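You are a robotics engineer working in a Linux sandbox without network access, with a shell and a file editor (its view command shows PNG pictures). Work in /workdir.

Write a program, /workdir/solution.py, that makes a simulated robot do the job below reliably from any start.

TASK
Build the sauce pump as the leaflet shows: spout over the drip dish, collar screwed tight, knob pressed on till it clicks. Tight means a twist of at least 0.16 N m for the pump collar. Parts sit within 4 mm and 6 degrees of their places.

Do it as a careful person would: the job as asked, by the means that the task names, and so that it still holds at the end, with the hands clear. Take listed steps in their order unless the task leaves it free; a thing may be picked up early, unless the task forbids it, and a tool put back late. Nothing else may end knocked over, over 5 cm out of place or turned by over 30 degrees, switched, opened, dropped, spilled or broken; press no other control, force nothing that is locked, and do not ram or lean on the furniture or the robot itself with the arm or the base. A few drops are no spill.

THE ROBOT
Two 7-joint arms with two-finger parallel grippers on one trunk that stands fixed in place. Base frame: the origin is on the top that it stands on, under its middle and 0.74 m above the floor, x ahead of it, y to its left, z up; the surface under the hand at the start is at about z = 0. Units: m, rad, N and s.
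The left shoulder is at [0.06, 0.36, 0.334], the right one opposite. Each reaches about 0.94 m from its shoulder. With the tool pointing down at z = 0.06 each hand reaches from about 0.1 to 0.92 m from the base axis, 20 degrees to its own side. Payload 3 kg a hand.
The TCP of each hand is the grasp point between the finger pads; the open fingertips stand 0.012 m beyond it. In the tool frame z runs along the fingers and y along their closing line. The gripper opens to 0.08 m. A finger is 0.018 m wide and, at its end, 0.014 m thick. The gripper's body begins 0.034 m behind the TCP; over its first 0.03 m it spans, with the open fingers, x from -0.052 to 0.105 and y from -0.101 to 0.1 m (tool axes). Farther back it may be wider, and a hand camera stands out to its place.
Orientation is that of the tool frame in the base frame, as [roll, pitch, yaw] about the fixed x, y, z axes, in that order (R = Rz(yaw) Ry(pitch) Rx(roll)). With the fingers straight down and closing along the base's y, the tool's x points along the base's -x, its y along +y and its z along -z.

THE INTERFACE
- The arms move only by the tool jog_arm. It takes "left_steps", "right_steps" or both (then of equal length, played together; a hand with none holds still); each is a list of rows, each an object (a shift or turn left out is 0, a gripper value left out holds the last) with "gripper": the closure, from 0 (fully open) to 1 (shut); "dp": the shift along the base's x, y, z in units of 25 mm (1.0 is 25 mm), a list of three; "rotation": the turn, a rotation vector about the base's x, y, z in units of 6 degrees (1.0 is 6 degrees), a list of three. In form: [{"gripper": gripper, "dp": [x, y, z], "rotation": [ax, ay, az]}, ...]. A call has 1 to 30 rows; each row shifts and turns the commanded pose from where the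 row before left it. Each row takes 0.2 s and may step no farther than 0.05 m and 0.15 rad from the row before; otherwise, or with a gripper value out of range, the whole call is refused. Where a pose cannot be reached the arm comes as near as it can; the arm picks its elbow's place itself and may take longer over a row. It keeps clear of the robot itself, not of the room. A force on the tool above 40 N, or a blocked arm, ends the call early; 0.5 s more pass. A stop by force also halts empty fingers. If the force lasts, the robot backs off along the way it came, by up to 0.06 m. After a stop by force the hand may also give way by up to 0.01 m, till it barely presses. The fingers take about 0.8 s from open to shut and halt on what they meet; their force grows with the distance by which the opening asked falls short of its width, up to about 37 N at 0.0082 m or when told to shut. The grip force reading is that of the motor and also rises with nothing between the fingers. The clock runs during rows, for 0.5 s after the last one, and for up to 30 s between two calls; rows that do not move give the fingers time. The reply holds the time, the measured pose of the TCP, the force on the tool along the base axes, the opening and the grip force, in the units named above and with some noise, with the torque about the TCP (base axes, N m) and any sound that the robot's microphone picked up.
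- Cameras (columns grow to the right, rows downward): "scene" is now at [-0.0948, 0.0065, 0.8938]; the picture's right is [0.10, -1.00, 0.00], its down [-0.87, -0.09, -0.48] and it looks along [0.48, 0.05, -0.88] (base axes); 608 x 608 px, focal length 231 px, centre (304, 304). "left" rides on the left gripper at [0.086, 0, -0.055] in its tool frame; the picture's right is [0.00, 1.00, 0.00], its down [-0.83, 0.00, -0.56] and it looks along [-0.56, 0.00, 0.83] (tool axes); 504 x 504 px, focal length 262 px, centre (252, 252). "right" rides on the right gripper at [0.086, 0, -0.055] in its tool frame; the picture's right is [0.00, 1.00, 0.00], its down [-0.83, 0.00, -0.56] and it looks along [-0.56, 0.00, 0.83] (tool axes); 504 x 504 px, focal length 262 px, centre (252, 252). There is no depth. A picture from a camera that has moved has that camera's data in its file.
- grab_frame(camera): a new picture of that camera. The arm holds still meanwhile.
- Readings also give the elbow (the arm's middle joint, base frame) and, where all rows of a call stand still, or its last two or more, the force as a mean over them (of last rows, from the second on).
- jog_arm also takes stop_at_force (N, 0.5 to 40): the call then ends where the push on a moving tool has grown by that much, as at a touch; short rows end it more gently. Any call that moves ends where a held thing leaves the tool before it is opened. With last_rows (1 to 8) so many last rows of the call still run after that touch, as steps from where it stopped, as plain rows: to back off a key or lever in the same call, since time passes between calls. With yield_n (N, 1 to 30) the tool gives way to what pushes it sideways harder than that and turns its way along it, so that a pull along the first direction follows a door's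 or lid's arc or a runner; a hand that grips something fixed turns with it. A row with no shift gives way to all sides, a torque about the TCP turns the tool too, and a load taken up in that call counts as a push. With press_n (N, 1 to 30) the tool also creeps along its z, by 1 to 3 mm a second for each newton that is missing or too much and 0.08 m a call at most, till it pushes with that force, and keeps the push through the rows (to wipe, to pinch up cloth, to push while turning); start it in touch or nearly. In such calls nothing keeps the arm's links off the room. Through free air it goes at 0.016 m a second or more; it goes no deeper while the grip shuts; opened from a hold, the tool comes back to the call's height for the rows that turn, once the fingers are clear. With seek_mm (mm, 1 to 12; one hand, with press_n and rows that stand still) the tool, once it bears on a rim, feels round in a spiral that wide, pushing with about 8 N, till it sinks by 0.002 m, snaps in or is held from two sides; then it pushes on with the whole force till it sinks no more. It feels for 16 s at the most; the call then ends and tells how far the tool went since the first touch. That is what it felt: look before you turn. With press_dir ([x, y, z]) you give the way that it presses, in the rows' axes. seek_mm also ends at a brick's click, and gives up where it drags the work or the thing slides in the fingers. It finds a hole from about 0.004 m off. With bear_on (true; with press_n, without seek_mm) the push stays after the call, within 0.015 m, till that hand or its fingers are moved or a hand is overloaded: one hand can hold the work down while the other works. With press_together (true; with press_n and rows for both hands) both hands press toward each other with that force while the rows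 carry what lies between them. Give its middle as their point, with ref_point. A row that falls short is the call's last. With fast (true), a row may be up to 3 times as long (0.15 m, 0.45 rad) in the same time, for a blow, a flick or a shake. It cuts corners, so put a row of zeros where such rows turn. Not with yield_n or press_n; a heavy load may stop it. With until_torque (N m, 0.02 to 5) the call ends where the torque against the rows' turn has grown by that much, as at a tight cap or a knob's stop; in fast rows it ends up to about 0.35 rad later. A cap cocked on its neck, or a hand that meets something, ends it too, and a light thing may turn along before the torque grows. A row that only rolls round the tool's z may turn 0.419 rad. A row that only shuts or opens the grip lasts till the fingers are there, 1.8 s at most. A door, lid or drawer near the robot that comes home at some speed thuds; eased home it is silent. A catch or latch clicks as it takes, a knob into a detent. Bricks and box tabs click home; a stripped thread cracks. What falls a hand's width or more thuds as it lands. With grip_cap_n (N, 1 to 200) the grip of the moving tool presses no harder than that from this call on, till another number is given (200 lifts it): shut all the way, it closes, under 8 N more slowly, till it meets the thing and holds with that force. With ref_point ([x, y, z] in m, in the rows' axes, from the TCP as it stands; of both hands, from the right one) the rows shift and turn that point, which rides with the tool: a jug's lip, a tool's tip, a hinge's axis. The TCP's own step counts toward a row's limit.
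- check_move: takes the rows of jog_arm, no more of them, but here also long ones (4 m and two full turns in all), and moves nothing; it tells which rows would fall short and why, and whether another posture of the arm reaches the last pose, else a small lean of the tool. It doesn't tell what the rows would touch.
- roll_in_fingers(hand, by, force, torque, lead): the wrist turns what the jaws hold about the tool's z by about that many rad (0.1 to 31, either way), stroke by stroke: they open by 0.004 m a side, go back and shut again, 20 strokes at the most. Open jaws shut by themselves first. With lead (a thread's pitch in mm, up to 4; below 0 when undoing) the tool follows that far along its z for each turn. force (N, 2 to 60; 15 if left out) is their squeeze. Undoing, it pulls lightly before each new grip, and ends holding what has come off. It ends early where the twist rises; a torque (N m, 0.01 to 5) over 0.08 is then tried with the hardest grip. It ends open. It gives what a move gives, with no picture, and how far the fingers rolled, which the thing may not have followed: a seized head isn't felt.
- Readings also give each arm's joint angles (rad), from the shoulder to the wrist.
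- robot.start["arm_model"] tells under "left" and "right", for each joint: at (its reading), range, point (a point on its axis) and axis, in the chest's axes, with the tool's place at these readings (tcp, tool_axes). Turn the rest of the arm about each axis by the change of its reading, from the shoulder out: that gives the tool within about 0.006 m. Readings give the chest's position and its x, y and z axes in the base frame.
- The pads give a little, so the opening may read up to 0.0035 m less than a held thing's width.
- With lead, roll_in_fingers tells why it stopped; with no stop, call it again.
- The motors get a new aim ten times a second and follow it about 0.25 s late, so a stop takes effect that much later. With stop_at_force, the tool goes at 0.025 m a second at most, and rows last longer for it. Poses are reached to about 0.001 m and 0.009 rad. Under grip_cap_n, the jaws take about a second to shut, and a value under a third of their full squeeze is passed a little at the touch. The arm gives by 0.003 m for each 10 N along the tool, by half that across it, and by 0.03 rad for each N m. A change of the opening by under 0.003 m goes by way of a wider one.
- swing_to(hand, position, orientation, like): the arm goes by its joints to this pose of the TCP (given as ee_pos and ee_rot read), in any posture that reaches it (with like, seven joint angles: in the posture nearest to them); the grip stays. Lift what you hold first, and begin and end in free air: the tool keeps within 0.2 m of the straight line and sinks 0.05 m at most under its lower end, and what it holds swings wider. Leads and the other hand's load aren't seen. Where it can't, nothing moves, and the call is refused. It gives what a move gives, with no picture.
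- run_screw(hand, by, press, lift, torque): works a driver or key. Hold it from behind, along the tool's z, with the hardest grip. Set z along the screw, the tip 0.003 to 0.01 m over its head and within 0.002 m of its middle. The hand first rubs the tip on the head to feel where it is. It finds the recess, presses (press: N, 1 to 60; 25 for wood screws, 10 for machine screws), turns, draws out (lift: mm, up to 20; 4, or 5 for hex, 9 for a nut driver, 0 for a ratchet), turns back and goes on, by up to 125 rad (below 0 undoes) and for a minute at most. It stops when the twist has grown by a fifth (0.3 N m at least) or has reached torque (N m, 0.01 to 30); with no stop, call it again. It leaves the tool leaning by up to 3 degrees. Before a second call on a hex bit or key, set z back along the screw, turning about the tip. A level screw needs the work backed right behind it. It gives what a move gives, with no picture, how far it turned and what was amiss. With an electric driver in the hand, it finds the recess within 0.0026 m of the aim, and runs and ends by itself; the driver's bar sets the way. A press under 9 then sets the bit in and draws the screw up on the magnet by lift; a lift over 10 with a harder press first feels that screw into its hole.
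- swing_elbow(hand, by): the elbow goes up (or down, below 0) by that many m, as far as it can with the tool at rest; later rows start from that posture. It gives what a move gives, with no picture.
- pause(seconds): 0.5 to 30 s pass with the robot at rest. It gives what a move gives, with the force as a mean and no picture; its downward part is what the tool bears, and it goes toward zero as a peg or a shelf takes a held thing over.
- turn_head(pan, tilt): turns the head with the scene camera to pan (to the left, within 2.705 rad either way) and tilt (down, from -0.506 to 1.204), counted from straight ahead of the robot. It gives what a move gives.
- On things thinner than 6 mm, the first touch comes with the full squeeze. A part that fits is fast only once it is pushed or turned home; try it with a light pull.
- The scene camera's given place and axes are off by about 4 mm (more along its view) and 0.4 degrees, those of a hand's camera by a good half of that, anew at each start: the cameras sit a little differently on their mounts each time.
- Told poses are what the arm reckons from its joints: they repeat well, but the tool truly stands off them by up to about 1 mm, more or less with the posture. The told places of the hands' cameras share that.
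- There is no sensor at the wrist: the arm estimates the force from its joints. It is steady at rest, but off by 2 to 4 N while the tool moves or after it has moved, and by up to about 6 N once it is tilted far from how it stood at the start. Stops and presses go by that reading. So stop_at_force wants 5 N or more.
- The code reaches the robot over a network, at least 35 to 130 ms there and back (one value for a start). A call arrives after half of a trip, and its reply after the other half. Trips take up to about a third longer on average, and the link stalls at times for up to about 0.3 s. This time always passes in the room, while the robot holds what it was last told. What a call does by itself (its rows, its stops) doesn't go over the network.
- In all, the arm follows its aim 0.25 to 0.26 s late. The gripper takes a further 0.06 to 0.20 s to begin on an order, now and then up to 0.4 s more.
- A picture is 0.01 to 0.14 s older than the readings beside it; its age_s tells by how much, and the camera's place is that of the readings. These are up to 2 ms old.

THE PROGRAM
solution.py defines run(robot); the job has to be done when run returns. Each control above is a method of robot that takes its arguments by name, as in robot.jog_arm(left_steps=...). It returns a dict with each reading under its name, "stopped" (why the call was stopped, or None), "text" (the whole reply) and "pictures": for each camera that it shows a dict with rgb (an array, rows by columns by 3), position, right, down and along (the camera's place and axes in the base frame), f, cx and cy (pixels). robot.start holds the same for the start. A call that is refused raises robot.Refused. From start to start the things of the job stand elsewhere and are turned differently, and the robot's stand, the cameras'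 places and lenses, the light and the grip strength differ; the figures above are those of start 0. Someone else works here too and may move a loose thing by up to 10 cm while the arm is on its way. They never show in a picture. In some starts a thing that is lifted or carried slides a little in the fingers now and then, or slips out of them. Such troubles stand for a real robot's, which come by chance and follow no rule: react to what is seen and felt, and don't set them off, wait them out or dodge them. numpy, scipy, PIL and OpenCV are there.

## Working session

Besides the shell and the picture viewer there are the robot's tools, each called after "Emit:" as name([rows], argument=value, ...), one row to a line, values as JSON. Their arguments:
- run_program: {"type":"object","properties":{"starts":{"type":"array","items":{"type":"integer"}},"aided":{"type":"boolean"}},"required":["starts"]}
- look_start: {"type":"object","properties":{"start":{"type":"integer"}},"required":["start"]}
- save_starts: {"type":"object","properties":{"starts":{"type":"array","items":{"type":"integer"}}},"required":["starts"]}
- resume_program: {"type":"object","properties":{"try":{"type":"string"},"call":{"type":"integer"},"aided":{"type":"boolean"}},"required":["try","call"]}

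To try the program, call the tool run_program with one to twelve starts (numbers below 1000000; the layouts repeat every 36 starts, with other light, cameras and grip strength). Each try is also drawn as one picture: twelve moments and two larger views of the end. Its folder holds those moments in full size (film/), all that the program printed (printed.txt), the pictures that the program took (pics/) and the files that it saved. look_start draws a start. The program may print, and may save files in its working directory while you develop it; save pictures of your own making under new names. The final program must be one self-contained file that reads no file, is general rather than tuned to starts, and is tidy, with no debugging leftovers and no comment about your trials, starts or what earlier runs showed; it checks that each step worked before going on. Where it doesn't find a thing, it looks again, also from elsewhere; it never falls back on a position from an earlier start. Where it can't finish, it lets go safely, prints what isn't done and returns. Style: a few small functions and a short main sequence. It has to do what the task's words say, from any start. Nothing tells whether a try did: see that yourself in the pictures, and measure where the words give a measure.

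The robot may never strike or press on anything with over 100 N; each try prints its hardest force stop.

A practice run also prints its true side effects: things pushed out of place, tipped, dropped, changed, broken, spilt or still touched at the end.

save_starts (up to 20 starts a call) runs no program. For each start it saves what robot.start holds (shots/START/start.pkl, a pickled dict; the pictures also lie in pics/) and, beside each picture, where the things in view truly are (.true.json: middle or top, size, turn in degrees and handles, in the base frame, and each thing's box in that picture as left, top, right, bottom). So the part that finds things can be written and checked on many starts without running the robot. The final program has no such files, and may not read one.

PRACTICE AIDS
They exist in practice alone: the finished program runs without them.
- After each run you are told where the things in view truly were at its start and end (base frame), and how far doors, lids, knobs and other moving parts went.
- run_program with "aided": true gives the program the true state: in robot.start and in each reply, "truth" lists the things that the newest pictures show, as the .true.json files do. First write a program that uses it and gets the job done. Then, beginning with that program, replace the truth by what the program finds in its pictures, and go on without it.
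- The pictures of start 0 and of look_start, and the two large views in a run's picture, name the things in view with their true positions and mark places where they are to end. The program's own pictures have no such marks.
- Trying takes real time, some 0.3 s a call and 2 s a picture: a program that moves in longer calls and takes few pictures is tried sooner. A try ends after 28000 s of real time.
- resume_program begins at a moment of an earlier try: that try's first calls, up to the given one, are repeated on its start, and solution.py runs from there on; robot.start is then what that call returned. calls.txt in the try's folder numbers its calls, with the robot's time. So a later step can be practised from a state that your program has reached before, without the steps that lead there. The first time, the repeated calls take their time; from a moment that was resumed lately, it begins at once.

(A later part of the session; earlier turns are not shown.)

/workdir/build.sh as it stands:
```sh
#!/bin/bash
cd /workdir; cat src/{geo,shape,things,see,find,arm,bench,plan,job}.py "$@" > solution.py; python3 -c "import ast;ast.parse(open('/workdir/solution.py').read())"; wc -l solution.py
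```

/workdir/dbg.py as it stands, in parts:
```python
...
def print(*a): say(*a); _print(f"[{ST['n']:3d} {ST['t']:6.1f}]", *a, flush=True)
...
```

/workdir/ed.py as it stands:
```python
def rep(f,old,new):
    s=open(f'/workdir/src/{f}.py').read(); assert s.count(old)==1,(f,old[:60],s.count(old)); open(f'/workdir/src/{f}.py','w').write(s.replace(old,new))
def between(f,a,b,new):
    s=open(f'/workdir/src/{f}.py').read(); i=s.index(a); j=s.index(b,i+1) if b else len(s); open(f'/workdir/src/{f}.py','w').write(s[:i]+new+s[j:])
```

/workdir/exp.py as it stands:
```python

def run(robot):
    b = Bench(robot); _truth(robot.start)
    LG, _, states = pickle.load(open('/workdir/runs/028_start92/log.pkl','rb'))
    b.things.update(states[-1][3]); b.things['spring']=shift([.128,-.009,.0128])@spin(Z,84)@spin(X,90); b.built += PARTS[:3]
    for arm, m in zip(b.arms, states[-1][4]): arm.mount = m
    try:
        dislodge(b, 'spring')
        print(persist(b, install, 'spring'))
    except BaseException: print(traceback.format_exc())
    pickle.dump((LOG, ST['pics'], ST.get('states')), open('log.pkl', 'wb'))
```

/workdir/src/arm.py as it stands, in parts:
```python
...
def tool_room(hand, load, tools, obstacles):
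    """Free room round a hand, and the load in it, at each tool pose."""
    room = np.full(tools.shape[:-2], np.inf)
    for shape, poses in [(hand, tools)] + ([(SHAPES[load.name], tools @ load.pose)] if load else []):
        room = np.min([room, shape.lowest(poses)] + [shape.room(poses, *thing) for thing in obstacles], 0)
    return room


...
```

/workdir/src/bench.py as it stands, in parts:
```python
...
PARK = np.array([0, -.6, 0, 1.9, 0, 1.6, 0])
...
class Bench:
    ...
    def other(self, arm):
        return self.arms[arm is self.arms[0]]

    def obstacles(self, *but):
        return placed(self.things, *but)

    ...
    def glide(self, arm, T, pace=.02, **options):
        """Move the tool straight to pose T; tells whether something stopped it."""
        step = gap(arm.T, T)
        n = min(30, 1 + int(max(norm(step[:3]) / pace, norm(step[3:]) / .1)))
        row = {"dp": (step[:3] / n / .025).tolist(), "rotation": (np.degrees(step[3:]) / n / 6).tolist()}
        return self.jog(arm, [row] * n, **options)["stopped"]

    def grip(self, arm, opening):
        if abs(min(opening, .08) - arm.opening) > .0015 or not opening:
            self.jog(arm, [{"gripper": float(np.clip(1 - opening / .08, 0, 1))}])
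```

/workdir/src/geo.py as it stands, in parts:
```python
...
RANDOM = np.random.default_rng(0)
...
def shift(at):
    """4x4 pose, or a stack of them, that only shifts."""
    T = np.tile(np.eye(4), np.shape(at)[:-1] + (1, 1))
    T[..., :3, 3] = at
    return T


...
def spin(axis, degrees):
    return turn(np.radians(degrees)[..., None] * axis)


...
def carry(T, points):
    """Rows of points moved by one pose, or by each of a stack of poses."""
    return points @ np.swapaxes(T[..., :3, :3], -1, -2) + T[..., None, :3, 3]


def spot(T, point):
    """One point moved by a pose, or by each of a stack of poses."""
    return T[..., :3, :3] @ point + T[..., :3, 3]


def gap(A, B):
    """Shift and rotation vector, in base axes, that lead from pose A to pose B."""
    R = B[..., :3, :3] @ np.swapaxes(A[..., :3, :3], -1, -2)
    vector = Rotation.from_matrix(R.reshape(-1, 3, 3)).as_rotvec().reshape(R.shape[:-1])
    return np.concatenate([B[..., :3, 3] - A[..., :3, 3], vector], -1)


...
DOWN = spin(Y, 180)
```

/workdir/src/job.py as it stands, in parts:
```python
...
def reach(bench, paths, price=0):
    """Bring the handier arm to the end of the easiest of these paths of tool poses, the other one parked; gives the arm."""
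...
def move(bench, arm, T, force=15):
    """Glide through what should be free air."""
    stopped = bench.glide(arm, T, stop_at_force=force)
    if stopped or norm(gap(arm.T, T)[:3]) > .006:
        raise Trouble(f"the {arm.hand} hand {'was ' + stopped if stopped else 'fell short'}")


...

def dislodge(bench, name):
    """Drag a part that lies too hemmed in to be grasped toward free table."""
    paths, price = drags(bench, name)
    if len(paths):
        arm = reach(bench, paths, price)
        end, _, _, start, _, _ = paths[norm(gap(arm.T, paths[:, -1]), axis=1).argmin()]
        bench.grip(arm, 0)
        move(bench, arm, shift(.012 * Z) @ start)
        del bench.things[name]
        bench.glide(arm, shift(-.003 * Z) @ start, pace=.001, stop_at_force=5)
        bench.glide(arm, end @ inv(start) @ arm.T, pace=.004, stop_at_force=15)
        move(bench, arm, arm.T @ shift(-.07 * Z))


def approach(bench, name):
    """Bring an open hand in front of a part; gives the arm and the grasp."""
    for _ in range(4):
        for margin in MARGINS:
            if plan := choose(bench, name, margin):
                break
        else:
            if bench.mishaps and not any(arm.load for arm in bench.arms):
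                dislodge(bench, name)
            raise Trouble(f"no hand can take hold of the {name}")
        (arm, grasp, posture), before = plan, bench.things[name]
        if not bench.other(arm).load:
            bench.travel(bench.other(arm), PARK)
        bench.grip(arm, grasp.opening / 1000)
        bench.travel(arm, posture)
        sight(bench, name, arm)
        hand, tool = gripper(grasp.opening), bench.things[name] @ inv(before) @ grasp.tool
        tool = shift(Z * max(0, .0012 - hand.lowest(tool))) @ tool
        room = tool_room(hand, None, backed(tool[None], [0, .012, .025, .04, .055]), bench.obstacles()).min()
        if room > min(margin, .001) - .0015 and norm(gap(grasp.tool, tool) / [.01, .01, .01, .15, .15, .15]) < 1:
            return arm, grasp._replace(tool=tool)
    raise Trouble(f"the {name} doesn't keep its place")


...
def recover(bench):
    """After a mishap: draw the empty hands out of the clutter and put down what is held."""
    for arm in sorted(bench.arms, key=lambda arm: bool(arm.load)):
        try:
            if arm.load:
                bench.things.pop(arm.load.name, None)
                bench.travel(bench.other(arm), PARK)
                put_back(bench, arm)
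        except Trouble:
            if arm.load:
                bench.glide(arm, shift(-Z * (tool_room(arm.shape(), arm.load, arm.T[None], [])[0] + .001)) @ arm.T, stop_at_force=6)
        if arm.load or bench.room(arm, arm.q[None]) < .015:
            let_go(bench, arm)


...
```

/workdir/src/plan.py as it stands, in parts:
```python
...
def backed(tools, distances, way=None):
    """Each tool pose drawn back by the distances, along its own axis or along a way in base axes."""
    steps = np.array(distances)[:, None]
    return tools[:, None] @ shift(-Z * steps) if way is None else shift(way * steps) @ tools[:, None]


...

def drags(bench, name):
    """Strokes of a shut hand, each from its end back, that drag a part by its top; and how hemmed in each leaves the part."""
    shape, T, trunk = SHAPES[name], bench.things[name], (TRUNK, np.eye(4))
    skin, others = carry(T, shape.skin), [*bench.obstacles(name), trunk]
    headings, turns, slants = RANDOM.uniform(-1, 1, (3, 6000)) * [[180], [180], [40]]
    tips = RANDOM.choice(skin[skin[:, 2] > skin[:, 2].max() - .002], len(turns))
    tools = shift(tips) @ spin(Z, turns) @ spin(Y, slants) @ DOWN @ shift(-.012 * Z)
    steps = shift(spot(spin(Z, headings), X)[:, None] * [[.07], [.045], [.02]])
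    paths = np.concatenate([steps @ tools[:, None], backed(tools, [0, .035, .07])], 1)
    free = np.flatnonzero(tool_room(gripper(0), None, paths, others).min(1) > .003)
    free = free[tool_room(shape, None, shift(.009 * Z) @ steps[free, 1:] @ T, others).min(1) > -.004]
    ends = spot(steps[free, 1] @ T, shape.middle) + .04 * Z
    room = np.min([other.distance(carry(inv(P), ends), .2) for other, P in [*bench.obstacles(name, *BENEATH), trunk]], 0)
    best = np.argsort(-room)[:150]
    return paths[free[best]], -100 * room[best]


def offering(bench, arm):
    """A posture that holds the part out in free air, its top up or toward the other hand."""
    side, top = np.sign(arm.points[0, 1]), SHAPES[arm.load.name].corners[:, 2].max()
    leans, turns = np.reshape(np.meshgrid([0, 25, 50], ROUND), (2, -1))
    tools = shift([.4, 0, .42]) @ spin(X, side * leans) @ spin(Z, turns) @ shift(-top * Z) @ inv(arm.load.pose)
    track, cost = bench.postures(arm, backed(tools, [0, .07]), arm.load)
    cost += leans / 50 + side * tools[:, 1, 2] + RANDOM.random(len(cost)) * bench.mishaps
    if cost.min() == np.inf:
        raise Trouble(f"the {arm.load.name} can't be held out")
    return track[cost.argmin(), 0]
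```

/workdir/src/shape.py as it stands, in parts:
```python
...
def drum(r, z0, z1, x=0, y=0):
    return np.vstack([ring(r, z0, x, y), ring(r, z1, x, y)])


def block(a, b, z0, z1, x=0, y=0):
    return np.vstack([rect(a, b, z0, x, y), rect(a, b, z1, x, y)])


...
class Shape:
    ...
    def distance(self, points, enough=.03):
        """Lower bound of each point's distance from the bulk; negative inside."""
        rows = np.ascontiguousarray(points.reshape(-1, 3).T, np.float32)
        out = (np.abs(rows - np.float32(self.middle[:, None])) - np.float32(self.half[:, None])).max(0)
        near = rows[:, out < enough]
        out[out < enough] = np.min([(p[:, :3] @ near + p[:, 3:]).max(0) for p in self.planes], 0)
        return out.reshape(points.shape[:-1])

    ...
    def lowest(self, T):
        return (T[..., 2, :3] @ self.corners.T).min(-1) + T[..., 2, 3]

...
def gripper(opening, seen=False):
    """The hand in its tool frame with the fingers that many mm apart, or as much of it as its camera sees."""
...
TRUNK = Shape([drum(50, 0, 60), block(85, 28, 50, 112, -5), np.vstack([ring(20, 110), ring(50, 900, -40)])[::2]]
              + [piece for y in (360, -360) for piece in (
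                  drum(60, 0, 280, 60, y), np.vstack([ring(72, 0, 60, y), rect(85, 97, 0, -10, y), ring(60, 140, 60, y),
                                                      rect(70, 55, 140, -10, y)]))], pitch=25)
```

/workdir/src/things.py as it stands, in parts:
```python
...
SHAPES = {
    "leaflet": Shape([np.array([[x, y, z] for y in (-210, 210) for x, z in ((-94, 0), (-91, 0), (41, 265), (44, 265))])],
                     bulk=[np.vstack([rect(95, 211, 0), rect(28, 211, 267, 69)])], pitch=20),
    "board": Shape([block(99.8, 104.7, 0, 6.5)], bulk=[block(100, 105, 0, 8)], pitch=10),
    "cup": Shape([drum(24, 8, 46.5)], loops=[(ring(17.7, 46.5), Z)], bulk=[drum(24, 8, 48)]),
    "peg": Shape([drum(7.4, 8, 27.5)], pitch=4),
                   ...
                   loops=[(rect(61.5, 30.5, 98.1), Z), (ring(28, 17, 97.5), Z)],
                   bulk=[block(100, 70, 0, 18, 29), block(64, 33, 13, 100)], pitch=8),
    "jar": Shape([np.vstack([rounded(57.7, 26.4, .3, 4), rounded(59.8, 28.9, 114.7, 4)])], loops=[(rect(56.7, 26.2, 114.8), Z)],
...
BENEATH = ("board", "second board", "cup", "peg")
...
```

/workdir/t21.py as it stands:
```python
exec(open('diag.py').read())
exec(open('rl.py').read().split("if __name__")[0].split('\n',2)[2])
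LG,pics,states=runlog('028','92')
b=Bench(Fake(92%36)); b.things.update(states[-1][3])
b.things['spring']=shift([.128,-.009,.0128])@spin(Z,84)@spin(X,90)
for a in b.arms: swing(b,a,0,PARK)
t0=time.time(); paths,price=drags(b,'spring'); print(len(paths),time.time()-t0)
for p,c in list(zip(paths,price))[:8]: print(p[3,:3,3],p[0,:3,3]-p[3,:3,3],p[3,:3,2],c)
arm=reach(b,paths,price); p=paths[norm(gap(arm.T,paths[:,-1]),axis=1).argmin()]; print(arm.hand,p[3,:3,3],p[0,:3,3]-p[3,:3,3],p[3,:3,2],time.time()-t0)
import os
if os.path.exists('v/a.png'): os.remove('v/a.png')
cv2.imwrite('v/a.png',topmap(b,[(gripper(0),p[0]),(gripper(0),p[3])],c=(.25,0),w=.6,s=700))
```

```bash
cd /workdir && cat > p4.py <<'E'
exec(open('ed.py').read())
between('plan','def drags(','def offering(','''def shoves(bench, name):
    """Strokes of a shut hand, each from its end back, that shove a part aside; and how hemmed in each leaves the part."""
    shape, T, hand, trunk = SHAPES[name], bench.things[name], gripper(0), (TRUNK, np.eye(4))
    skin, others = carry(T, shape.skin), [*bench.obstacles(name), trunk]
    headings, turns, slants, behind, depths = RANDOM.uniform([0, 0, -50, .015, .006], [360, 360, 50, .035, .014], (60000, 5)).T
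    ways, tips = spot(spin(Z, headings), X), RANDOM.choice(skin[skin[:, 2] > skin[:, 2].max() - .002], len(turns))
    tools = shift(tips - behind[:, None] * ways) @ spin(Z, turns) @ spin(Y, slants) @ DOWN @ shift(-.012 * Z)
    tools[:, 2, 3] += tips[:, 2] - depths - hand.lowest(tools)
    free = tool_room(hand, None, tools, [*others, (shape, T)]) > .002
    steps = shift(ways[free, None] * [[.07], [.045], [.02]])
    paths = np.concatenate([steps @ tools[free, None], backed(tools[free], [0, .02, .045, .07])], 1)
    free = (tool_room(hand, None, paths, others).min(1) > .002) & (hand.room(paths[:, 4], shape, T) > .002)
    free &= tool_room(shape, None, shift(.009 * Z) @ steps[:, 1:] @ T, others).min(1) > -.004
    ends = spot(steps[free, 1] @ T, shape.middle) + .04 * Z
    room = np.min([other.distance(carry(inv(P), ends), .2) for other, P in [*bench.obstacles(name, *BENEATH), trunk]], 0)
    best = np.argsort(-room)[:150]
    return paths[free][best], -100 * room[best]


''')
between('job','def dislodge(','def approach(','''def dislodge(bench, name):
    """Shove a part that lies too hemmed in to be grasped toward free table."""
    paths, price = shoves(bench, name)
    if len(paths):
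        arm = reach(bench, paths, price)
        end, start = paths[norm(gap(arm.T, paths[:, -1]), axis=1).argmin(), [0, 3]]
        bench.grip(arm, 0)
        bench.glide(arm, start, stop_at_force=8)
        bench.glide(arm, end, stop_at_force=12)
        move(bench, arm, arm.T @ shift(-.07 * Z))
        del bench.things[name]


''')
rep('things','bulk=[block(100, 70, 0, 18, 29), block(64, 33, 13, 100)]','bulk=[block(100, 70, 0, 15, 29), drum(29, 13, 18, 97.5)[::2], block(64, 33, 13, 100)]')
E
python3 p4.py && sed -i 's/drags(/shoves(/' t21.py && rm -f v/a.png && python3 t21.py; ./build.sh dbg.py exp.py
```

```text
150 12.79392123222351
[ 0.1803 -0.0073  0.0544] [-0.0067 -0.0697  0.    ] [-0.1565  0.6531 -0.741 ] -5.677532
[ 0.1906 -0.0088  0.0636] [-0.0086 -0.0695  0.    ] [ 0.0081  0.7118 -0.7023] -5.6769795
[ 0.1959 -0.0108  0.0707] [-0.0049 -0.0698  0.    ] [ 0.1387  0.7479 -0.6491] -5.674959
[0.1947 0.0034 0.042 ] [-0.0044 -0.0699  0.    ] [-0.0238  0.5432 -0.8393] -5.6735835
[0.1805 0.0025 0.0629] [-0.0037 -0.0699  0.    ] [-0.1789  0.6579 -0.7315] -5.671679
[ 0.2025 -0.012   0.0664] [-0.0115 -0.0691  0.    ] [ 0.2256  0.7253 -0.6504] -5.669906
[ 0.2064 -0.0001  0.0383] [-0.0116 -0.069   0.    ] [-0.0009  0.5665 -0.8241] -5.669444
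[ 0.1871 -0.0041  0.0663] [-0.0027 -0.0699  0.    ] [-0.1142  0.7061 -0.6989] -5.6678376
left [ 0.2064 -0.0001  0.0383] [-0.0116 -0.069   0.    ] [-0.0009  0.5665 -0.8241] 13.656911134719849
1581 solution.py
```

```bash
cd /workdir && cat > p5.py <<'E'
exec(open('ed.py').read())
rep('plan','''    tools = shift(tips - behind[:, None] * ways) @ spin(Z, turns) @ spin(Y, slants) @ DOWN @ shift(-.012 * Z)
    tools[:, 2, 3] += tips[:, 2] - depths - hand.lowest(tools)
''','''    tips -= behind[:, None] * ways + (depths - .00015 * np.abs(slants))[:, None] * Z
    tools = shift(tips) @ spin(Z, turns) @ spin(Y, slants) @ DOWN @ shift(-.012 * Z)
''')
rep('plan','(60000, 5)','(40000, 5)')
E
python3 p5.py && python3 t21.py; ./build.sh dbg.py exp.py; sed -i 's/print(persist(b, install, .spring.))/b.mishaps = 1; take_stock(b, "spring"); print([bool(choose(b, "spring", m)) for m in MARGINS[:3]])/' exp.py;  ./build.sh dbg.py exp.py
```

```text
15 8.45531940460205
[0.1991 0.0028 0.0321] [-0.0202 -0.067   0.    ] [ 0.0864  0.4723 -0.8772] -5.598607
[0.1999 0.003  0.0336] [-0.0346 -0.0609  0.    ] [ 0.0119  0.53   -0.8479] -5.3020706
[ 0.221  -0.0139  0.0302] [-0.0542 -0.0444  0.    ] [ 0.0593  0.7424 -0.6673] -4.3792567
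[ 0.2298 -0.0203  0.0314] [-0.0671 -0.02    0.    ] [-0.0433  0.7195 -0.6932] -3.78
[ 0.226  -0.0329  0.0332] [-0.0696  0.0079  0.    ] [-0.0609  0.6557 -0.7526] -3.78
[ 0.2234 -0.0293  0.0306] [-0.0696  0.0074  0.    ] [-0.2628  0.6427 -0.7196] -3.78
[ 0.232  -0.0267  0.0272] [-0.0691  0.011   0.    ] [-0.1532  0.4297 -0.8899] -3.78
[ 0.2273 -0.0261  0.0258] [-0.07   0.002  0.   ] [-0.1368  0.3666 -0.9203] -3.78
left [ 0.221  -0.0139  0.0302] [-0.0542 -0.0444  0.    ] [ 0.0593  0.7424 -0.6673] 8.618549823760986
1581 solution.py
1581 solution.py
```

Emit:
resume_program(try="028_start92", call=124, aided=true)

```text
start 92: the program ran to its end; ended at 289 s after 27 calls; force stops 0; side effects: none; picture: runs/033_start92/film.png
truly, at the start (base frame, m): pump stand middle [0.261, 0.059, 0.05], turned 84.0 degrees; sauce jar middle [0.328, 0.363, 0.066], turned -159.0 degrees; pump body middle [0.261, 0.24, 0.078], turned -90.0 degrees; pump spring middle [0.144, -0.074, 0.012], turned 90.0 degrees; pump plunger middle [0.165, -0.282, 0.052], turned 13.0 degrees; pump collar middle [0.424, -0.192, 0.009], turned -73.0 degrees; pump knob middle [0.309, -0.18, 0.023], turned -147.0 degrees; pump leaflet middle [0.553, 0.154, 0.133], turned -93.0 degrees; pump jar board middle [0.282, 0.29, 0.024], turned -90.0 degrees
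truly, at the end (base frame, m): pump stand middle [0.261, 0.059, 0.05], turned 84.0 degrees; sauce jar middle [0.233, 0.062, 0.073], turned -96.0 degrees; pump body middle [0.254, 0.06, 0.097], turned 84.0 degrees; pump spring middle [0.136, -0.017, 0.012], turned 74.0 degrees; pump plunger middle [0.165, -0.282, 0.052], turned 13.0 degrees; pump collar middle [0.424, -0.192, 0.009], turned -73.0 degrees; pump knob middle [0.309, -0.18, 0.023], turned -147.0 degrees
[ 27  288.9] [False, False, False]
```

```bash
cd /workdir && cat > p6.py <<'E'
exec(open('ed.py').read())
rep('plan','[[.07], [.045], [.02]]','[[.09], [.06], [.03]]')
rep('plan','-100 * room[best]','-200 * room[best]')
rep('job','if arm.load or bench.room(arm, arm.q[None]) < .015:','if arm.load or norm(arm.q - PARK) > .1 and (arm.T[2, 3] < .15 or bench.room(arm, arm.q[None]) < .015):')
E
python3 p6.py && ./build.sh dbg.py && python3 -c "print([(l, l+108) for l in (0,1,6,11,12,15,17,19,21,23,24,25,26,27,28,32,33,34,35,20,29)])"
```

```text
1570 solution.py
[(0, 108), (1, 109), (6, 114), (11, 119), (12, 120), (15, 123), (17, 125), (19, 127), (21, 129), (23, 131), (24, 132), (25, 133), (26, 134), (27, 135), (28, 136), (32, 140), (33, 141), (34, 142), (35, 143), (20, 128), (29, 137)]
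```

Emit:
run_program(starts=[108,109,114,119,120,123,125,127], aided=true)

```text
start 108: the program ran to its end; ended at 572 s after 255 calls; force stops 0; side effects: none; picture: runs/034_start108/film.png
truly, at the start (base frame, m): pump stand middle [0.277, 0.069, 0.05], turned -101.0 degrees; sauce jar middle [0.463, 0.425, 0.061], turned -96.0 degrees; pump body middle [0.271, 0.215, 0.03], turned 125.0 degrees; pump spring middle [0.436, 0.01, 0.038], turned -114.0 degrees; pump plunger middle [0.506, -0.274, 0.01], turned 85.0 degrees; pump collar middle [0.312, -0.297, 0.013], turned 84.0 degrees; pump knob middle [0.165, -0.099, 0.015], turned -46.0 degrees; pump leaflet middle [0.588, 0.108, 0.133], turned -85.0 degrees; pump jar board middle [0.332, 0.29, 0.024], turned -90.0 degrees; pump parts board middle [0.332, -0.17, 0.014], turned -90.0 degrees
truly, at the end (base frame, m): pump stand middle [0.277, 0.069, 0.05], turned -101.0 degrees; sauce jar middle [0.306, 0.063, 0.073], turned -100.0 degrees; pump body middle [0.285, 0.067, 0.097], turned -99.0 degrees; pump plunger middle [0.306, 0.063, 0.162], turned -42.0 degrees; pump collar middle [0.306, 0.063, 0.163], turned -38.0 degrees; pump knob middle [0.306, 0.063, 0.217], turned -60.0 degrees
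[ 52  114.2] Mishap: the hand is blocked on its way to the body.
[255  572.3] END cpu 62 MB 560

start 109: the program ran to its end; ended at 560 s after 247 calls; force stops 0; side effects: none; picture: runs/034_start109/film.png
truly, at the start (base frame, m): pump stand middle [0.333, 0.063, 0.05], turned -91.0 degrees; sauce jar middle [0.286, 0.367, 0.066], turned 164.0 degrees; pump body middle [0.227, 0.206, 0.028], turned -80.0 degrees; valve ball middle [0.458, -0.064, 0.008], turned -149.0 degrees; pump spring middle [0.159, -0.228, 0.038], turned 80.0 degrees; pump plunger middle [0.308, -0.046, 0.052], turned 59.0 degrees; pump collar middle [0.44, -0.146, 0.015], turned 17.0 degrees; pump knob middle [0.21, -0.17, 0.015], turned -46.0 degrees; pump leaflet middle [0.59, 0.034, 0.133], turned -92.0 degrees; press base middle [0.432, -0.49, 0.051], turned -90.0 degrees; pump parts board middle [0.332, -0.17, 0.014], turned -90.0 degrees; pump jar board middle [0.347, 0.293, 0.024], turned -91.0 degrees
truly, at the end (base frame, m): pump stand middle [0.333, 0.063, 0.05], turned -91.0 degrees; sauce jar middle [0.363, 0.062, 0.073], turned -92.0 degrees; pump body middle [0.342, 0.063, 0.097], turned -91.0 degrees; pump plunger middle [0.363, 0.063, 0.162], turned 37.0 degrees; pump collar middle [0.363, 0.062, 0.163], turned 158.0 degrees; pump knob middle [0.363, 0.063, 0.217], turned 54.0 degrees
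[247  559.7] END cpu 60 MB 533

start 114: the program ran to its end; ended at 543 s after 236 calls; force stops 0; side effects: none; picture: runs/034_start114/film.png
truly, at the start (base frame, m): pump stand middle [0.322, 0.06, 0.05], turned -90.0 degrees; sauce jar middle [0.28, 0.366, 0.066], turned 109.0 degrees; pump body middle [0.266, 0.242, 0.032], turned 79.0 degrees; pump spring middle [0.336, -0.042, 0.038], turned 74.0 degrees; pump plunger middle [0.397, -0.152, 0.06], turned -159.0 degrees; pump collar middle [0.248, -0.299, 0.009], turned -48.0 degrees; pump knob middle [0.21, -0.209, 0.015], turned 113.0 degrees; pump leaflet middle [0.601, -0.035, 0.133], turned -90.0 degrees; pump jar board middle [0.348, 0.291, 0.024], turned -93.0 degrees; pump parts board middle [0.332, -0.17, 0.014], turned -90.0 degrees; press base middle [0.432, -0.49, 0.051], turned -90.0 degrees
truly, at the end (base frame, m): pump stand middle [0.322, 0.06, 0.05], turned -90.0 degrees; sauce jar middle [0.353, 0.06, 0.073], turned 90.0 degrees; pump body middle [0.332, 0.06, 0.097], turned -89.0 degrees; pump plunger middle [0.353, 0.061, 0.162], turned 155.0 degrees; pump collar middle [0.353, 0.06, 0.163], turned -73.0 degrees; pump knob middle [0.353, 0.061, 0.217], turned 145.0 degrees
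[236  543.0] END cpu 61 MB 509

start 119: the program ran to its end; ended at 1312 s after 560 calls; force stops 0; side effects: pump plunger is still touched; picture: runs/034_start119/film.png
truly, at the start (base frame, m): pump stand middle [0.326, 0.141, 0.05], turned -92.0 degrees; sauce jar middle [0.311, 0.464, 0.066], turned 107.0 degrees; pump body middle [0.356, 0.305, 0.028], turned -96.0 degrees; pump spring middle [0.218, -0.199, 0.038], turned 157.0 degrees; pump plunger middle [0.148, -0.009, 0.052], turned 45.0 degrees; pump collar middle [0.316, 0.002, 0.017], turned -45.0 degrees; pump knob middle [0.455, 0.023, 0.015], turned 104.0 degrees; pump leaflet middle [0.596, 0.202, 0.133], turned -89.0 degrees; pump jar board middle [0.338, 0.391, 0.024], turned -98.0 degrees; pump parts board middle [0.332, -0.07, 0.014], turned -90.0 degrees
truly, at the end (base frame, m): pump stand middle [0.327, 0.143, 0.05], turned -90.0 degrees; sauce jar middle [0.358, 0.143, 0.073], turned 90.0 degrees; pump body middle [0.337, 0.143, 0.097], turned -89.0 degrees; pump plunger middle [0.358, 0.143, 0.162], turned 72.0 degrees; pump collar middle [0.358, 0.143, 0.163], turned -97.0 degrees; pump knob middle [0.455, 0.023, 0.015], turned 104.0 degrees; pump leaflet middle [0.596, 0.202, 0.133], turned -89.0 degrees; pump parts board middle [0.332, -0.07, 0.014], turned -90.0 degrees; pump jar board middle [0.338, 0.391, 0.024], turned -98.0 degrees
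[ 31   78.4] Mishap: the left hand was stopped in row 3 (left hand): the held thing left the tool; the commanded pose is now the measured one.
[ 41   99.7] Mishap: the fingers missed the jar.
[ 78  178.8] Mishap: the left hand was stopped in row 3 (left hand): the held thing left the tool; the commanded pose is now the measured one.
[164  330.4] Mishap: the jar doesn't go in.
[239  498.8] Mishap: the jar can't be found.
[313  678.9] Mishap: the jar can't be found.
[561 1312.1] Traceback (most recent call last):
  File "solution.py", line 1567, in run
    try: _run(robot)
         ~~~~^^^^^^^
  File "solution.py", line 1494, in run
    while steps and persist(bench, *steps[0]):
                    ~~~~~~~^^^^^^^^^^^^^^^^^^
  File "solution.py", line 1562, in persist
    try: return _persist(bench, step, name)
                ~~~~~~~~^^^^^^^^^^^^^^^^^^^
  File "solution.py", line 1477, in persist
    step(bench, name)
    ~~~~^^^^^^^^^^^^^
  File "solution.py", line 1438, in tighten
    reply = bench.call("roll_in_fingers", hand=arm.hand, by=22, force=30, torque=.3)
  File "solution.py", line 1516, in call
    if ST['t'] > 1300: raise SystemExit('dev time cap')
                       ^^^^^^^^^^^^^^^^^^^^^^^^^^^^^^^^
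SystemExit: dev time cap

[561 1312.1] END cpu 570 MB 794

start 120: the program ran to its end; ended at 527 s after 224 calls; force stops 0; side effects: none; picture: runs/034_start120/film.png
truly, at the start (base frame, m): pump stand middle [0.249, 0.077, 0.05], turned 88.0 degrees; sauce jar middle [0.203, 0.428, 0.066], turned 167.0 degrees; pump body middle [0.371, 0.228, 0.031], turned 133.0 degrees; pump spring middle [0.317, -0.273, 0.038], turned 77.0 degrees; pump plunger middle [0.425, -0.177, 0.052], turned -29.0 degrees; pump collar middle [0.165, -0.075, 0.014], turned -94.0 degrees; pump knob middle [0.289, -0.13, 0.023], turned -178.0 degrees; press base middle [0.382, -0.44, 0.051], turned -90.0 degrees; pump leaflet middle [0.548, 0.096, 0.133], turned -91.0 degrees; pump parts board middle [0.282, -0.12, 0.014], turned -90.0 degrees
truly, at the end (base frame, m): pump stand middle [0.249, 0.077, 0.05], turned 88.0 degrees; sauce jar middle [0.22, 0.078, 0.073], turned 89.0 degrees; pump body middle [0.241, 0.077, 0.097], turned 89.0 degrees; pump plunger middle [0.22, 0.077, 0.162], turned -35.0 degrees; pump collar middle [0.22, 0.078, 0.163], turned -90.0 degrees; pump knob middle [0.22, 0.077, 0.217], turned 174.0 degrees
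[224  526.8] END cpu 70 MB 492

start 123: the program ran to its end; ended at 588 s after 264 calls; force stops 0; side effects: none; picture: runs/034_start123/film.png
truly, at the start (base frame, m): pump stand middle [0.322, 0.026, 0.05], turned 93.0 degrees; sauce jar middle [0.297, 0.419, 0.062], turned -72.0 degrees; pump body middle [0.319, 0.269, 0.033], turned 90.0 degrees; pump spring middle [0.359, 0.136, 0.038], turned -50.0 degrees; pump plunger middle [0.473, -0.233, 0.052], turned 60.0 degrees; pump collar middle [0.44, -0.088, 0.015], turned 99.0 degrees; pump knob middle [0.27, -0.086, 0.023], turned 170.0 degrees; pump leaflet middle [0.618, 0.053, 0.133], turned -89.0 degrees; pump jar board middle [0.345, 0.286, 0.024], turned -87.0 degrees; pump parts board middle [0.332, -0.17, 0.014], turned -90.0 degrees
truly, at the end (base frame, m): pump stand middle [0.322, 0.026, 0.05], turned 93.0 degrees; sauce jar middle [0.293, 0.025, 0.073], turned -88.0 degrees; pump body middle [0.314, 0.025, 0.097], turned 92.0 degrees; pump plunger middle [0.294, 0.024, 0.162], turned 34.0 degrees; pump collar middle [0.293, 0.025, 0.163], turned -172.0 degrees; pump knob middle [0.294, 0.024, 0.217], turned -107.0 degrees
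[106  209.3] Mishap: the spring isn't where it was.
[264  587.6] END cpu 79 MB 531

start 125: the program ran to its end; ended at 761 s after 378 calls; force stops 0; side effects: none; picture: runs/034_start125/film.png
truly, at the start (base frame, m): pump stand middle [0.316, 0.095, 0.05], turned 90.0 degrees; sauce jar middle [0.363, 0.349, 0.066], turned 177.0 degrees; pump body middle [0.163, 0.205, 0.03], turned 67.0 degrees; pump spring middle [0.289, -0.305, 0.038], turned 147.0 degrees; pump plunger middle [0.166, -0.014, 0.052], turned 108.0 degrees; pump collar middle [0.38, -0.315, 0.009], turned 172.0 degrees; pump knob middle [0.053, -0.22, 0.015], turned 33.0 degrees; pump leaflet middle [0.562, 0.135, 0.133], turned -88.0 degrees; press base middle [0.382, -0.49, 0.051], turned -90.0 degrees; pump jar board middle [0.282, 0.29, 0.024], turned -90.0 degrees; pump parts board middle [0.282, -0.17, 0.014], turned -90.0 degrees
truly, at the end (base frame, m): pump stand middle [0.316, 0.095, 0.05], turned 90.0 degrees; sauce jar middle [0.287, 0.095, 0.073], turned 90.0 degrees; pump body middle [0.308, 0.095, 0.097], turned 90.0 degrees; pump plunger middle [0.287, 0.094, 0.162], turned 14.0 degrees; pump collar middle [0.287, 0.095, 0.163], turned 103.0 degrees; pump knob middle [0.287, 0.094, 0.217], turned -46.0 degrees
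[209  500.6] Mishap: the hand is blocked on its way to the knob.
[216  513.1] Mishap: the hand is blocked on its way to the knob.
[253  567.1] Mishap: the hand is blocked on its way to the knob.
[290  623.5] Mishap: the hand is blocked on its way to the knob.
[322  672.3] Mishap: the hand is blocked on its way to the knob.
[378  760.9] END cpu 75 MB 558

start 127: the program ran to its end; ended at 1300 s after 724 calls; force stops 0; side effects: none; picture: runs/034_start127/film.png
truly, at the start (base frame, m): pump stand middle [0.318, 0.167, 0.05], turned -100.0 degrees; sauce jar middle [0.368, 0.474, 0.066], turned 171.0 degrees; pump body middle [0.269, 0.446, 0.032], turned -101.0 degrees; pump spring middle [0.366, -0.155, 0.046], turned -43.0 degrees; pump plunger middle [0.31, -0.259, 0.052], turned 11.0 degrees; pump collar middle [0.082, -0.124, 0.009], turned -108.0 degrees; pump knob middle [0.345, 0.032, 0.023], turned 178.0 degrees; pump leaflet middle [0.588, 0.264, 0.133], turned -90.0 degrees; pump jar board middle [0.332, 0.39, 0.024], turned -90.0 degrees; pump parts board middle [0.332, -0.07, 0.014], turned -90.0 degrees
truly, at the end (base frame, m): pump stand middle [0.318, 0.167, 0.05], turned -100.0 degrees; sauce jar middle [0.345, 0.16, 0.074], turned 79.0 degrees; pump body middle [0.219, 0.326, 0.03], turned -16.0 degrees; valve ball middle [0.152, -0.094, 0.008], turned -148.0 degrees; pump spring middle [0.366, -0.155, 0.046], turned -43.0 degrees; pump plunger middle [0.31, -0.259, 0.052], turned 11.0 degrees; pump collar middle [0.082, -0.124, 0.009], turned -108.0 degrees; pump knob middle [0.345, 0.032, 0.023], turned 178.0 degrees; pump parts board middle [0.332, -0.07, 0.014], turned -90.0 degrees; pump leaflet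 middle [0.588, 0.264, 0.133], turned -90.0 degrees
[ 31   78.4] Mishap: the left hand was stopped in row 4 (left hand): the held thing left the tool; the commanded pose is now the measured one.
[ 50  109.5] Mishap: the jar doesn't keep its place.
[ 87  185.4] Mishap: the left arm was stopped: stopped (left hand): the held thing left the tool; the commanded pose is now the measured one.
[119  257.5] Mishap: the hand is blocked on its way to the jar.
[151  326.4] Mishap: the hand is blocked on its way to the jar.
[182  396.4] Mishap: the hand is blocked on its way to the jar.
[215  470.6] Mishap: the hand is blocked on its way to the jar.
[389  708.8] Mishap: the body doesn't go in.
[398  724.1] Mishap: the body isn't where it was.
[554  912.4] Mishap: the body doesn't go in.
[635 1064.5] Mishap: the body can't be found.
[705 1239.8] Mishap: the body can't be found.
[725 1300.2] Traceback (most recent call last):
  File "solution.py", line 1567, in run
    try: _run(robot)
         ~~~~^^^^^^^
  File "solution.py", line 1494, in run
    while steps and persist(bench, *steps[0]):
                    ~~~~~~~^^^^^^^^^^^^^^^^^^
  File "solution.py", line 1562, in persist
    try: return _persist(bench, step, name)
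                ~~~~~~~~^^^^^^^^^^^^^^^^^^^
  File "solution.py", line 1476, in persist
    take_stock(bench, name)
    ~~~~~~~~~~^^^^^^^^^^^^^
  File "solution.py", line 1125, in take_stock
    views += survey(bench, wander or bench.mishaps > 1)
             ~~~~~~^^^^^^^^^^^^^^^^^^^^^^^^^^^^^^^^^^^^
  File "solution.py", line 1113, in survey
    bench.travel(arm, track[cost.argmin(), 0])
    ~~~~~~~~~~~~^^^^^^^^^^^^^^^^^^^^^^^^^^^^^^
  File "solution.py", line 906, in travel
    self.swing(arm, a, b)
    ~~~~~~~~~~^^^^^^^^^^^
  File "solution.py", line 892, in swing
    reply = self.call("swing_to", hand=arm.hand, position=T[:3, 3].tolist(), like=b.tolist(),
                      orientation=Rotation.from_matrix(T[:3, :3]).as_euler("xyz").tolist())
  File "solution.py", line 1516, in call
    if ST['t'] > 1300: raise SystemExit('dev time cap')
                       ^^^^^^^^^^^^^^^^^^^^^^^^^^^^^^^^
SystemExit: dev time cap

[725 1300.2] END cpu 431 MB 818
```

```bash
cd /workdir; for s in 108 109 114 119 120 123 125 127; do echo == $s; W=150 ./lg 034 $s 0 999 "ridge|confirm" | cut -d' ' -f3- | head -14; done
```

```text
== 108
#8 confirm jar moved [0.1 0.5 -0.2] [0. 0. 0.] sup 0.71 | err [-0.9 0.5 -0.2] tilt 0.0/0 yaw 169/-101.0
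#22 confirm body moved [0.3 -0.7 -0.2] [-0. 0. 1.1] sup 0.66 | err [-0.3 0.3 -0.1] tilt 0.0/0 yaw 170/-100.0
ridge pic 33 {ball 1.84, 'spring': -0.04}
ridge pic 41 {ball 1.91, 'spring': 0.97}
#52 confirm plunger moved [0.7 -0.3 0.1] [0. 0. -0.] sup 0.50 | err [0.1 1.5 -0.] tilt 0.0/0 yaw 170/-21.0
#65 confirm collar moved [-0.1 -0.2 -0.4] [0. 0. 0.] sup 0.75 | err [-1. 0.1 -0.] tilt 0.0/0 yaw 170/-39.0
#69 confirm collar moved [0.1 -0.3 -0.1] [0. 0. -0.] sup 0.75 | err [0.3 1.2 0.] tilt 0.0/0 yaw 170/-38.0
#81 confirm knob moved [0.4 -0.6 0.1] [0. 0. 0.] sup 0.79 | err [-0.9 0.2 0.] tilt 0.0/0 yaw 170/-60.0
== 109
#8 confirm jar moved [-1.4 0.2 -0.7] [-0.1 1. 0.] sup 0.79 | err [-1.5 -0.5 -1.1] tilt 1.0/0 yaw 179/-91.0
#20 confirm body moved [0.7 -0.1 -0.] [0. -0. 0.7] sup 0.72 | err [0.8 0.4 -0.9] tilt 0.0/0 yaw 179/-90.0
ridge pic 31 {ball 1.64, 'spring': -0.04}
ridge pic 39 {ball 2.03, 'spring': 1.32}
#47 confirm plunger moved [0.7 0.1 0.] [-0. 0. 0.] sup 0.52 | err [0.6 1.1 -0.9] tilt 0.0/0 yaw 179/69.0
#70 confirm collar moved [0. -0.3 -0.3] [0. 0. -0.] sup 0.80 | err [0.2 0.2 -1.9] tilt 0.0/0 yaw 180/159.0
#74 confirm collar moved [0.1 -0.5 0.2] [0. -0. 0.] sup 0.76 | err [0.7 -0.5 -0.1] tilt 0.0/0 yaw 179/158.0
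#89 confirm knob moved [0.4 -0.1 -0.1] [-0. 0. 0.] sup 0.83 | err [0.8 0.3 -1.1] tilt 0.0/0 yaw 179/54.0
== 114
#8 confirm jar moved [0.5 0. -1.2] [0. 0. -0.1] sup 0.76 | err [0.8 0.6 -0.6] tilt 0.1/0 yaw 180/90.0
#20 confirm body moved [0.1 0.1 -0.4] [0. -0. 0.8] sup 0.74 | err [0.1 0.9 -0.7] tilt 0.0/0 yaw -179/-89.0
ridge pic 31 {ball 1.62, 'spring': -0.08}
ridge pic 39 {ball 1.81, 'spring': 1.01}
#47 confirm plunger moved [-0.4 0.5 -0.] [-0. -0. 0.] sup 0.53 | err [-1.2 1.1 -0.1] tilt 0.0/0 yaw -179/172.0
#60 confirm collar moved [-0.5 -0.1 0.1] [0. -0. -0.] sup 0.81 | err [0.2 0.6 -0.5] tilt 0.0/0 yaw -179/-73.0
#64 confirm collar moved [0.1 -0.1 0.2] [0. 0. -0.] sup 0.71 | err [0.9 0.3 -0.1] tilt 0.0/0 yaw -179/-73.0
#85 confirm knob moved [-0.5 -1. 0.5] [0. 0. -0.] sup 0.68 | err [-0.6 0.4 -0.3] tilt 0.0/0 yaw -179/145.0
== 119
#4 confirm jar moved [11.8 4.5 -12.] [0. 2.1 -0.8] sup 0.59 | err [65.7 -369.5 -3.4] tilt 2.1/8 yaw 178/115.0
#10 confirm jar moved [10.8 -14.2 -11.7] [0.3 0.1 -0.2] sup 0.64 | err [123.5 -465.1 30.1] tilt 0.3/86 yaw 179/111.0
#48 confirm jar moved [11.1 -13.9 -13.] [-1.4 -0.3 0.5] sup 0.57 | err [152. -539.7 -2.2] tilt 1.5/4 yaw -179/111.0
#50 confirm jar moved [11.3 -14.4 -12.1] [0.2 -0.3 -0.3] sup 0.67 | err [152.2 -540.3 -1.3] tilt 0.4/4 yaw -180/111.0
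#60 confirm jar moved [1.6 0. -0.3] [0. -0. -0.6] sup 0.74 | err [0.3 -0.1 -0.] tilt 0.0/0 yaw 180/90.0
#72 confirm body moved [-0.5 -0.7 -0.2] [-0. -0. 0.1] sup 0.71 | err [-0.5 0.2 0.2] tilt 0.0/0 yaw 179/-91.0
ridge pic 152 {ball 1.68, 'spring': -0.05}
ridge pic 160 {ball 1.79, 'spring': 1.28}
#99 confirm plunger moved [1.4 0.1 0.1] [0. 0. 0.] sup 0.59 | err [0.3 0.4 0.5] tilt 0.0/0 yaw 180/89.0
#112 confirm collar moved [0.1 0. -0.5] [0. -0. 0.] sup 0.82 | err [0.6 0.6 -0.5] tilt 0.0/0 yaw 180/-99.0
== 120
#8 confirm jar moved [1.2 0.6 -0.6] [-0. 0. -0.] sup 0.80 | err [-0.6 -1.1 0.1] tilt 0.0/0 yaw -2/88.0
#20 confirm body moved [0.6 -1.6 -0.1] [0.1 -0.7 0.9] sup 0.64 | err [-0.2 -0. 0.3] tilt 0.7/0 yaw -2/88.0
ridge pic 31 {ball 1.92, 'spring': -0.07}
ridge pic 39 {ball 2.22, 'spring': 0.86}
#47 confirm plunger moved [-0.8 0.2 -0.1] [-0. -0. 0.] sup 0.50 | err [-0.1 1. -0.2] tilt 0.0/0 yaw -3/-17.0
#60 confirm collar moved [-0.3 0.4 -0.6] [-0. 0. 0.] sup 0.81 | err [-0.5 -0.6 -1.3] tilt 0.0/0 yaw -3/-91.0
#64 confirm collar moved [0.2 -0.4 -0.] [0. 0. 0.] sup 0.78 | err [0.1 0.5 -0.2] tilt 0.0/0 yaw -1/-90.0
#76 confirm knob moved [0.1 0.2 0.1] [0. 0. -0.] sup 0.76 | err [0.1 -0.7 0.] tilt 0.0/0 yaw -1/174.0
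== 123
#8 confirm jar moved [0.3 0.8 -0.1] [-0. 0. -0.1] sup 0.75 | err [-0.7 0.4 0.3] tilt 0.0/0 yaw 3/-88.0
#20 confirm body moved [0. 1.4 0.2] [-0. 0. 1.2] sup 0.65 | err [-1. 0.8 0.9] tilt 0.0/0 yaw 3/93.0
ridge pic 31 {ball 1.3, 'spring': -0.08}
ridge pic 33 {ball 1.66, 'spring': -0.09}
ridge pic 49 {ball 1.66, 'spring': 0.48}
#48 confirm plunger moved [0.2 0.7 -0.1] [-0. 0. 0.] sup 0.46 | err [-0.3 1.4 0.9] tilt 0.0/0 yaw 3/52.0
#61 confirm collar moved [0.1 -0.4 -0.5] [0. -0. -0.] sup 0.77 | err [0.5 -0.6 -0.4] tilt 0.0/0 yaw 3/-171.0
#65 confirm collar moved [0. -0.1 -0.2] [0. 0. -0.] sup 0.74 | err [1. -0.4 0.1] tilt 0.0/0 yaw 2/-172.0
#86 confirm knob moved [0.1 -1.2 -0.1] [0. -0. 0.] sup 0.60 | err [-0.2 1. 0.1] tilt 0.0/0 yaw 2/-107.0
== 125
#8 confirm jar moved [0.6 0.2 -1.2] [-0. 0. 0.2] sup 0.77 | err [-0.5 0.2 -0.9] tilt 0.0/0 yaw 0/90.0
#20 confirm body moved [0.5 1.1 0.2] [-0. -0. -0.2] sup 0.74 | err [-0.1 -0.4 -0.1] tilt 0.0/0 yaw 1/91.0
ridge pic 31 {ball 1.75, 'spring': -0.04}
ridge pic 39 {ball 1.94, 'spring': 1.04}
#47 confirm plunger moved [0.6 -0. -0.] [-0. 0. 0.] sup 0.52 | err [1.3 0.4 0.1] tilt 0.0/0 yaw 0/45.0
#60 confirm collar moved [0.4 -0.1 -0.6] [-0. 0. -0.] sup 0.82 | err [0.1 -0.3 -0.4] tilt 0.0/0 yaw 0/103.0
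#64 confirm collar moved [-0.1 -0.3 0.] [0. -0. -0.] sup 0.74 | err [-0.3 0.1 0.] tilt 0.0/0 yaw 0/103.0
#81 confirm knob moved [0.5 -0.6 0.] [0. 0. -0.] sup 0.86 | err [0.9 0.4 -0.1] tilt 0.0/0 yaw 1/-46.0
== 127
#4 confirm jar moved [13. -9.8 -16.2] [-2.1 -5.5 -0.6] sup 0.56 | err [-12.4 -321.8 -9.5] tilt 5.9/0 yaw 169/171.0
#14 confirm jar moved [12.4 10.1 -12.6] [-0.1 0.5 -0.2] sup 0.65 | err [-104.4 -214.2 -2.8] tilt 0.5/89 yaw 169/-179.0
#27 confirm jar moved [-3.8 1.1 1.6] [0.6 2.5 -0.5] sup 0.56 | err [-3.2 0.7 0.5] tilt 2.6/89 yaw 169/79.0
#101 confirm body moved [4.7 2.6 -11.7] [7.4 5.9 -0.7] sup 0.47 | err [4.6 4.8 -117.] tilt 9.5/2 yaw 168/-102.0
#104 confirm body moved [-4.1 -2.8 -1.] [0.2 2.7 -1.6] sup 0.44 | err [-83.5 -247.4 63.7] tilt 2.7/84 yaw 167/-92.0
#178 confirm body moved [6.4 -6.5 -5.1] [2.2 1.4 -0.6] sup 0.42 | err [2.3 1.2 -110.4] tilt 2.6/2 yaw 167/-101.0
#180 confirm body moved [3.8 -1. -11.9] [7.2 6.3 2.] sup 0.44 | err [-0.4 6.7 -117.2] tilt 9.6/2 yaw 170/-101.0
#182 confirm body moved [-1.3 -0.3 0.1] [0. -0. -0.6] sup 0.36 | err [103.8 -162.4 68.7] tilt 0.0/79 yaw 168/-16.0
```

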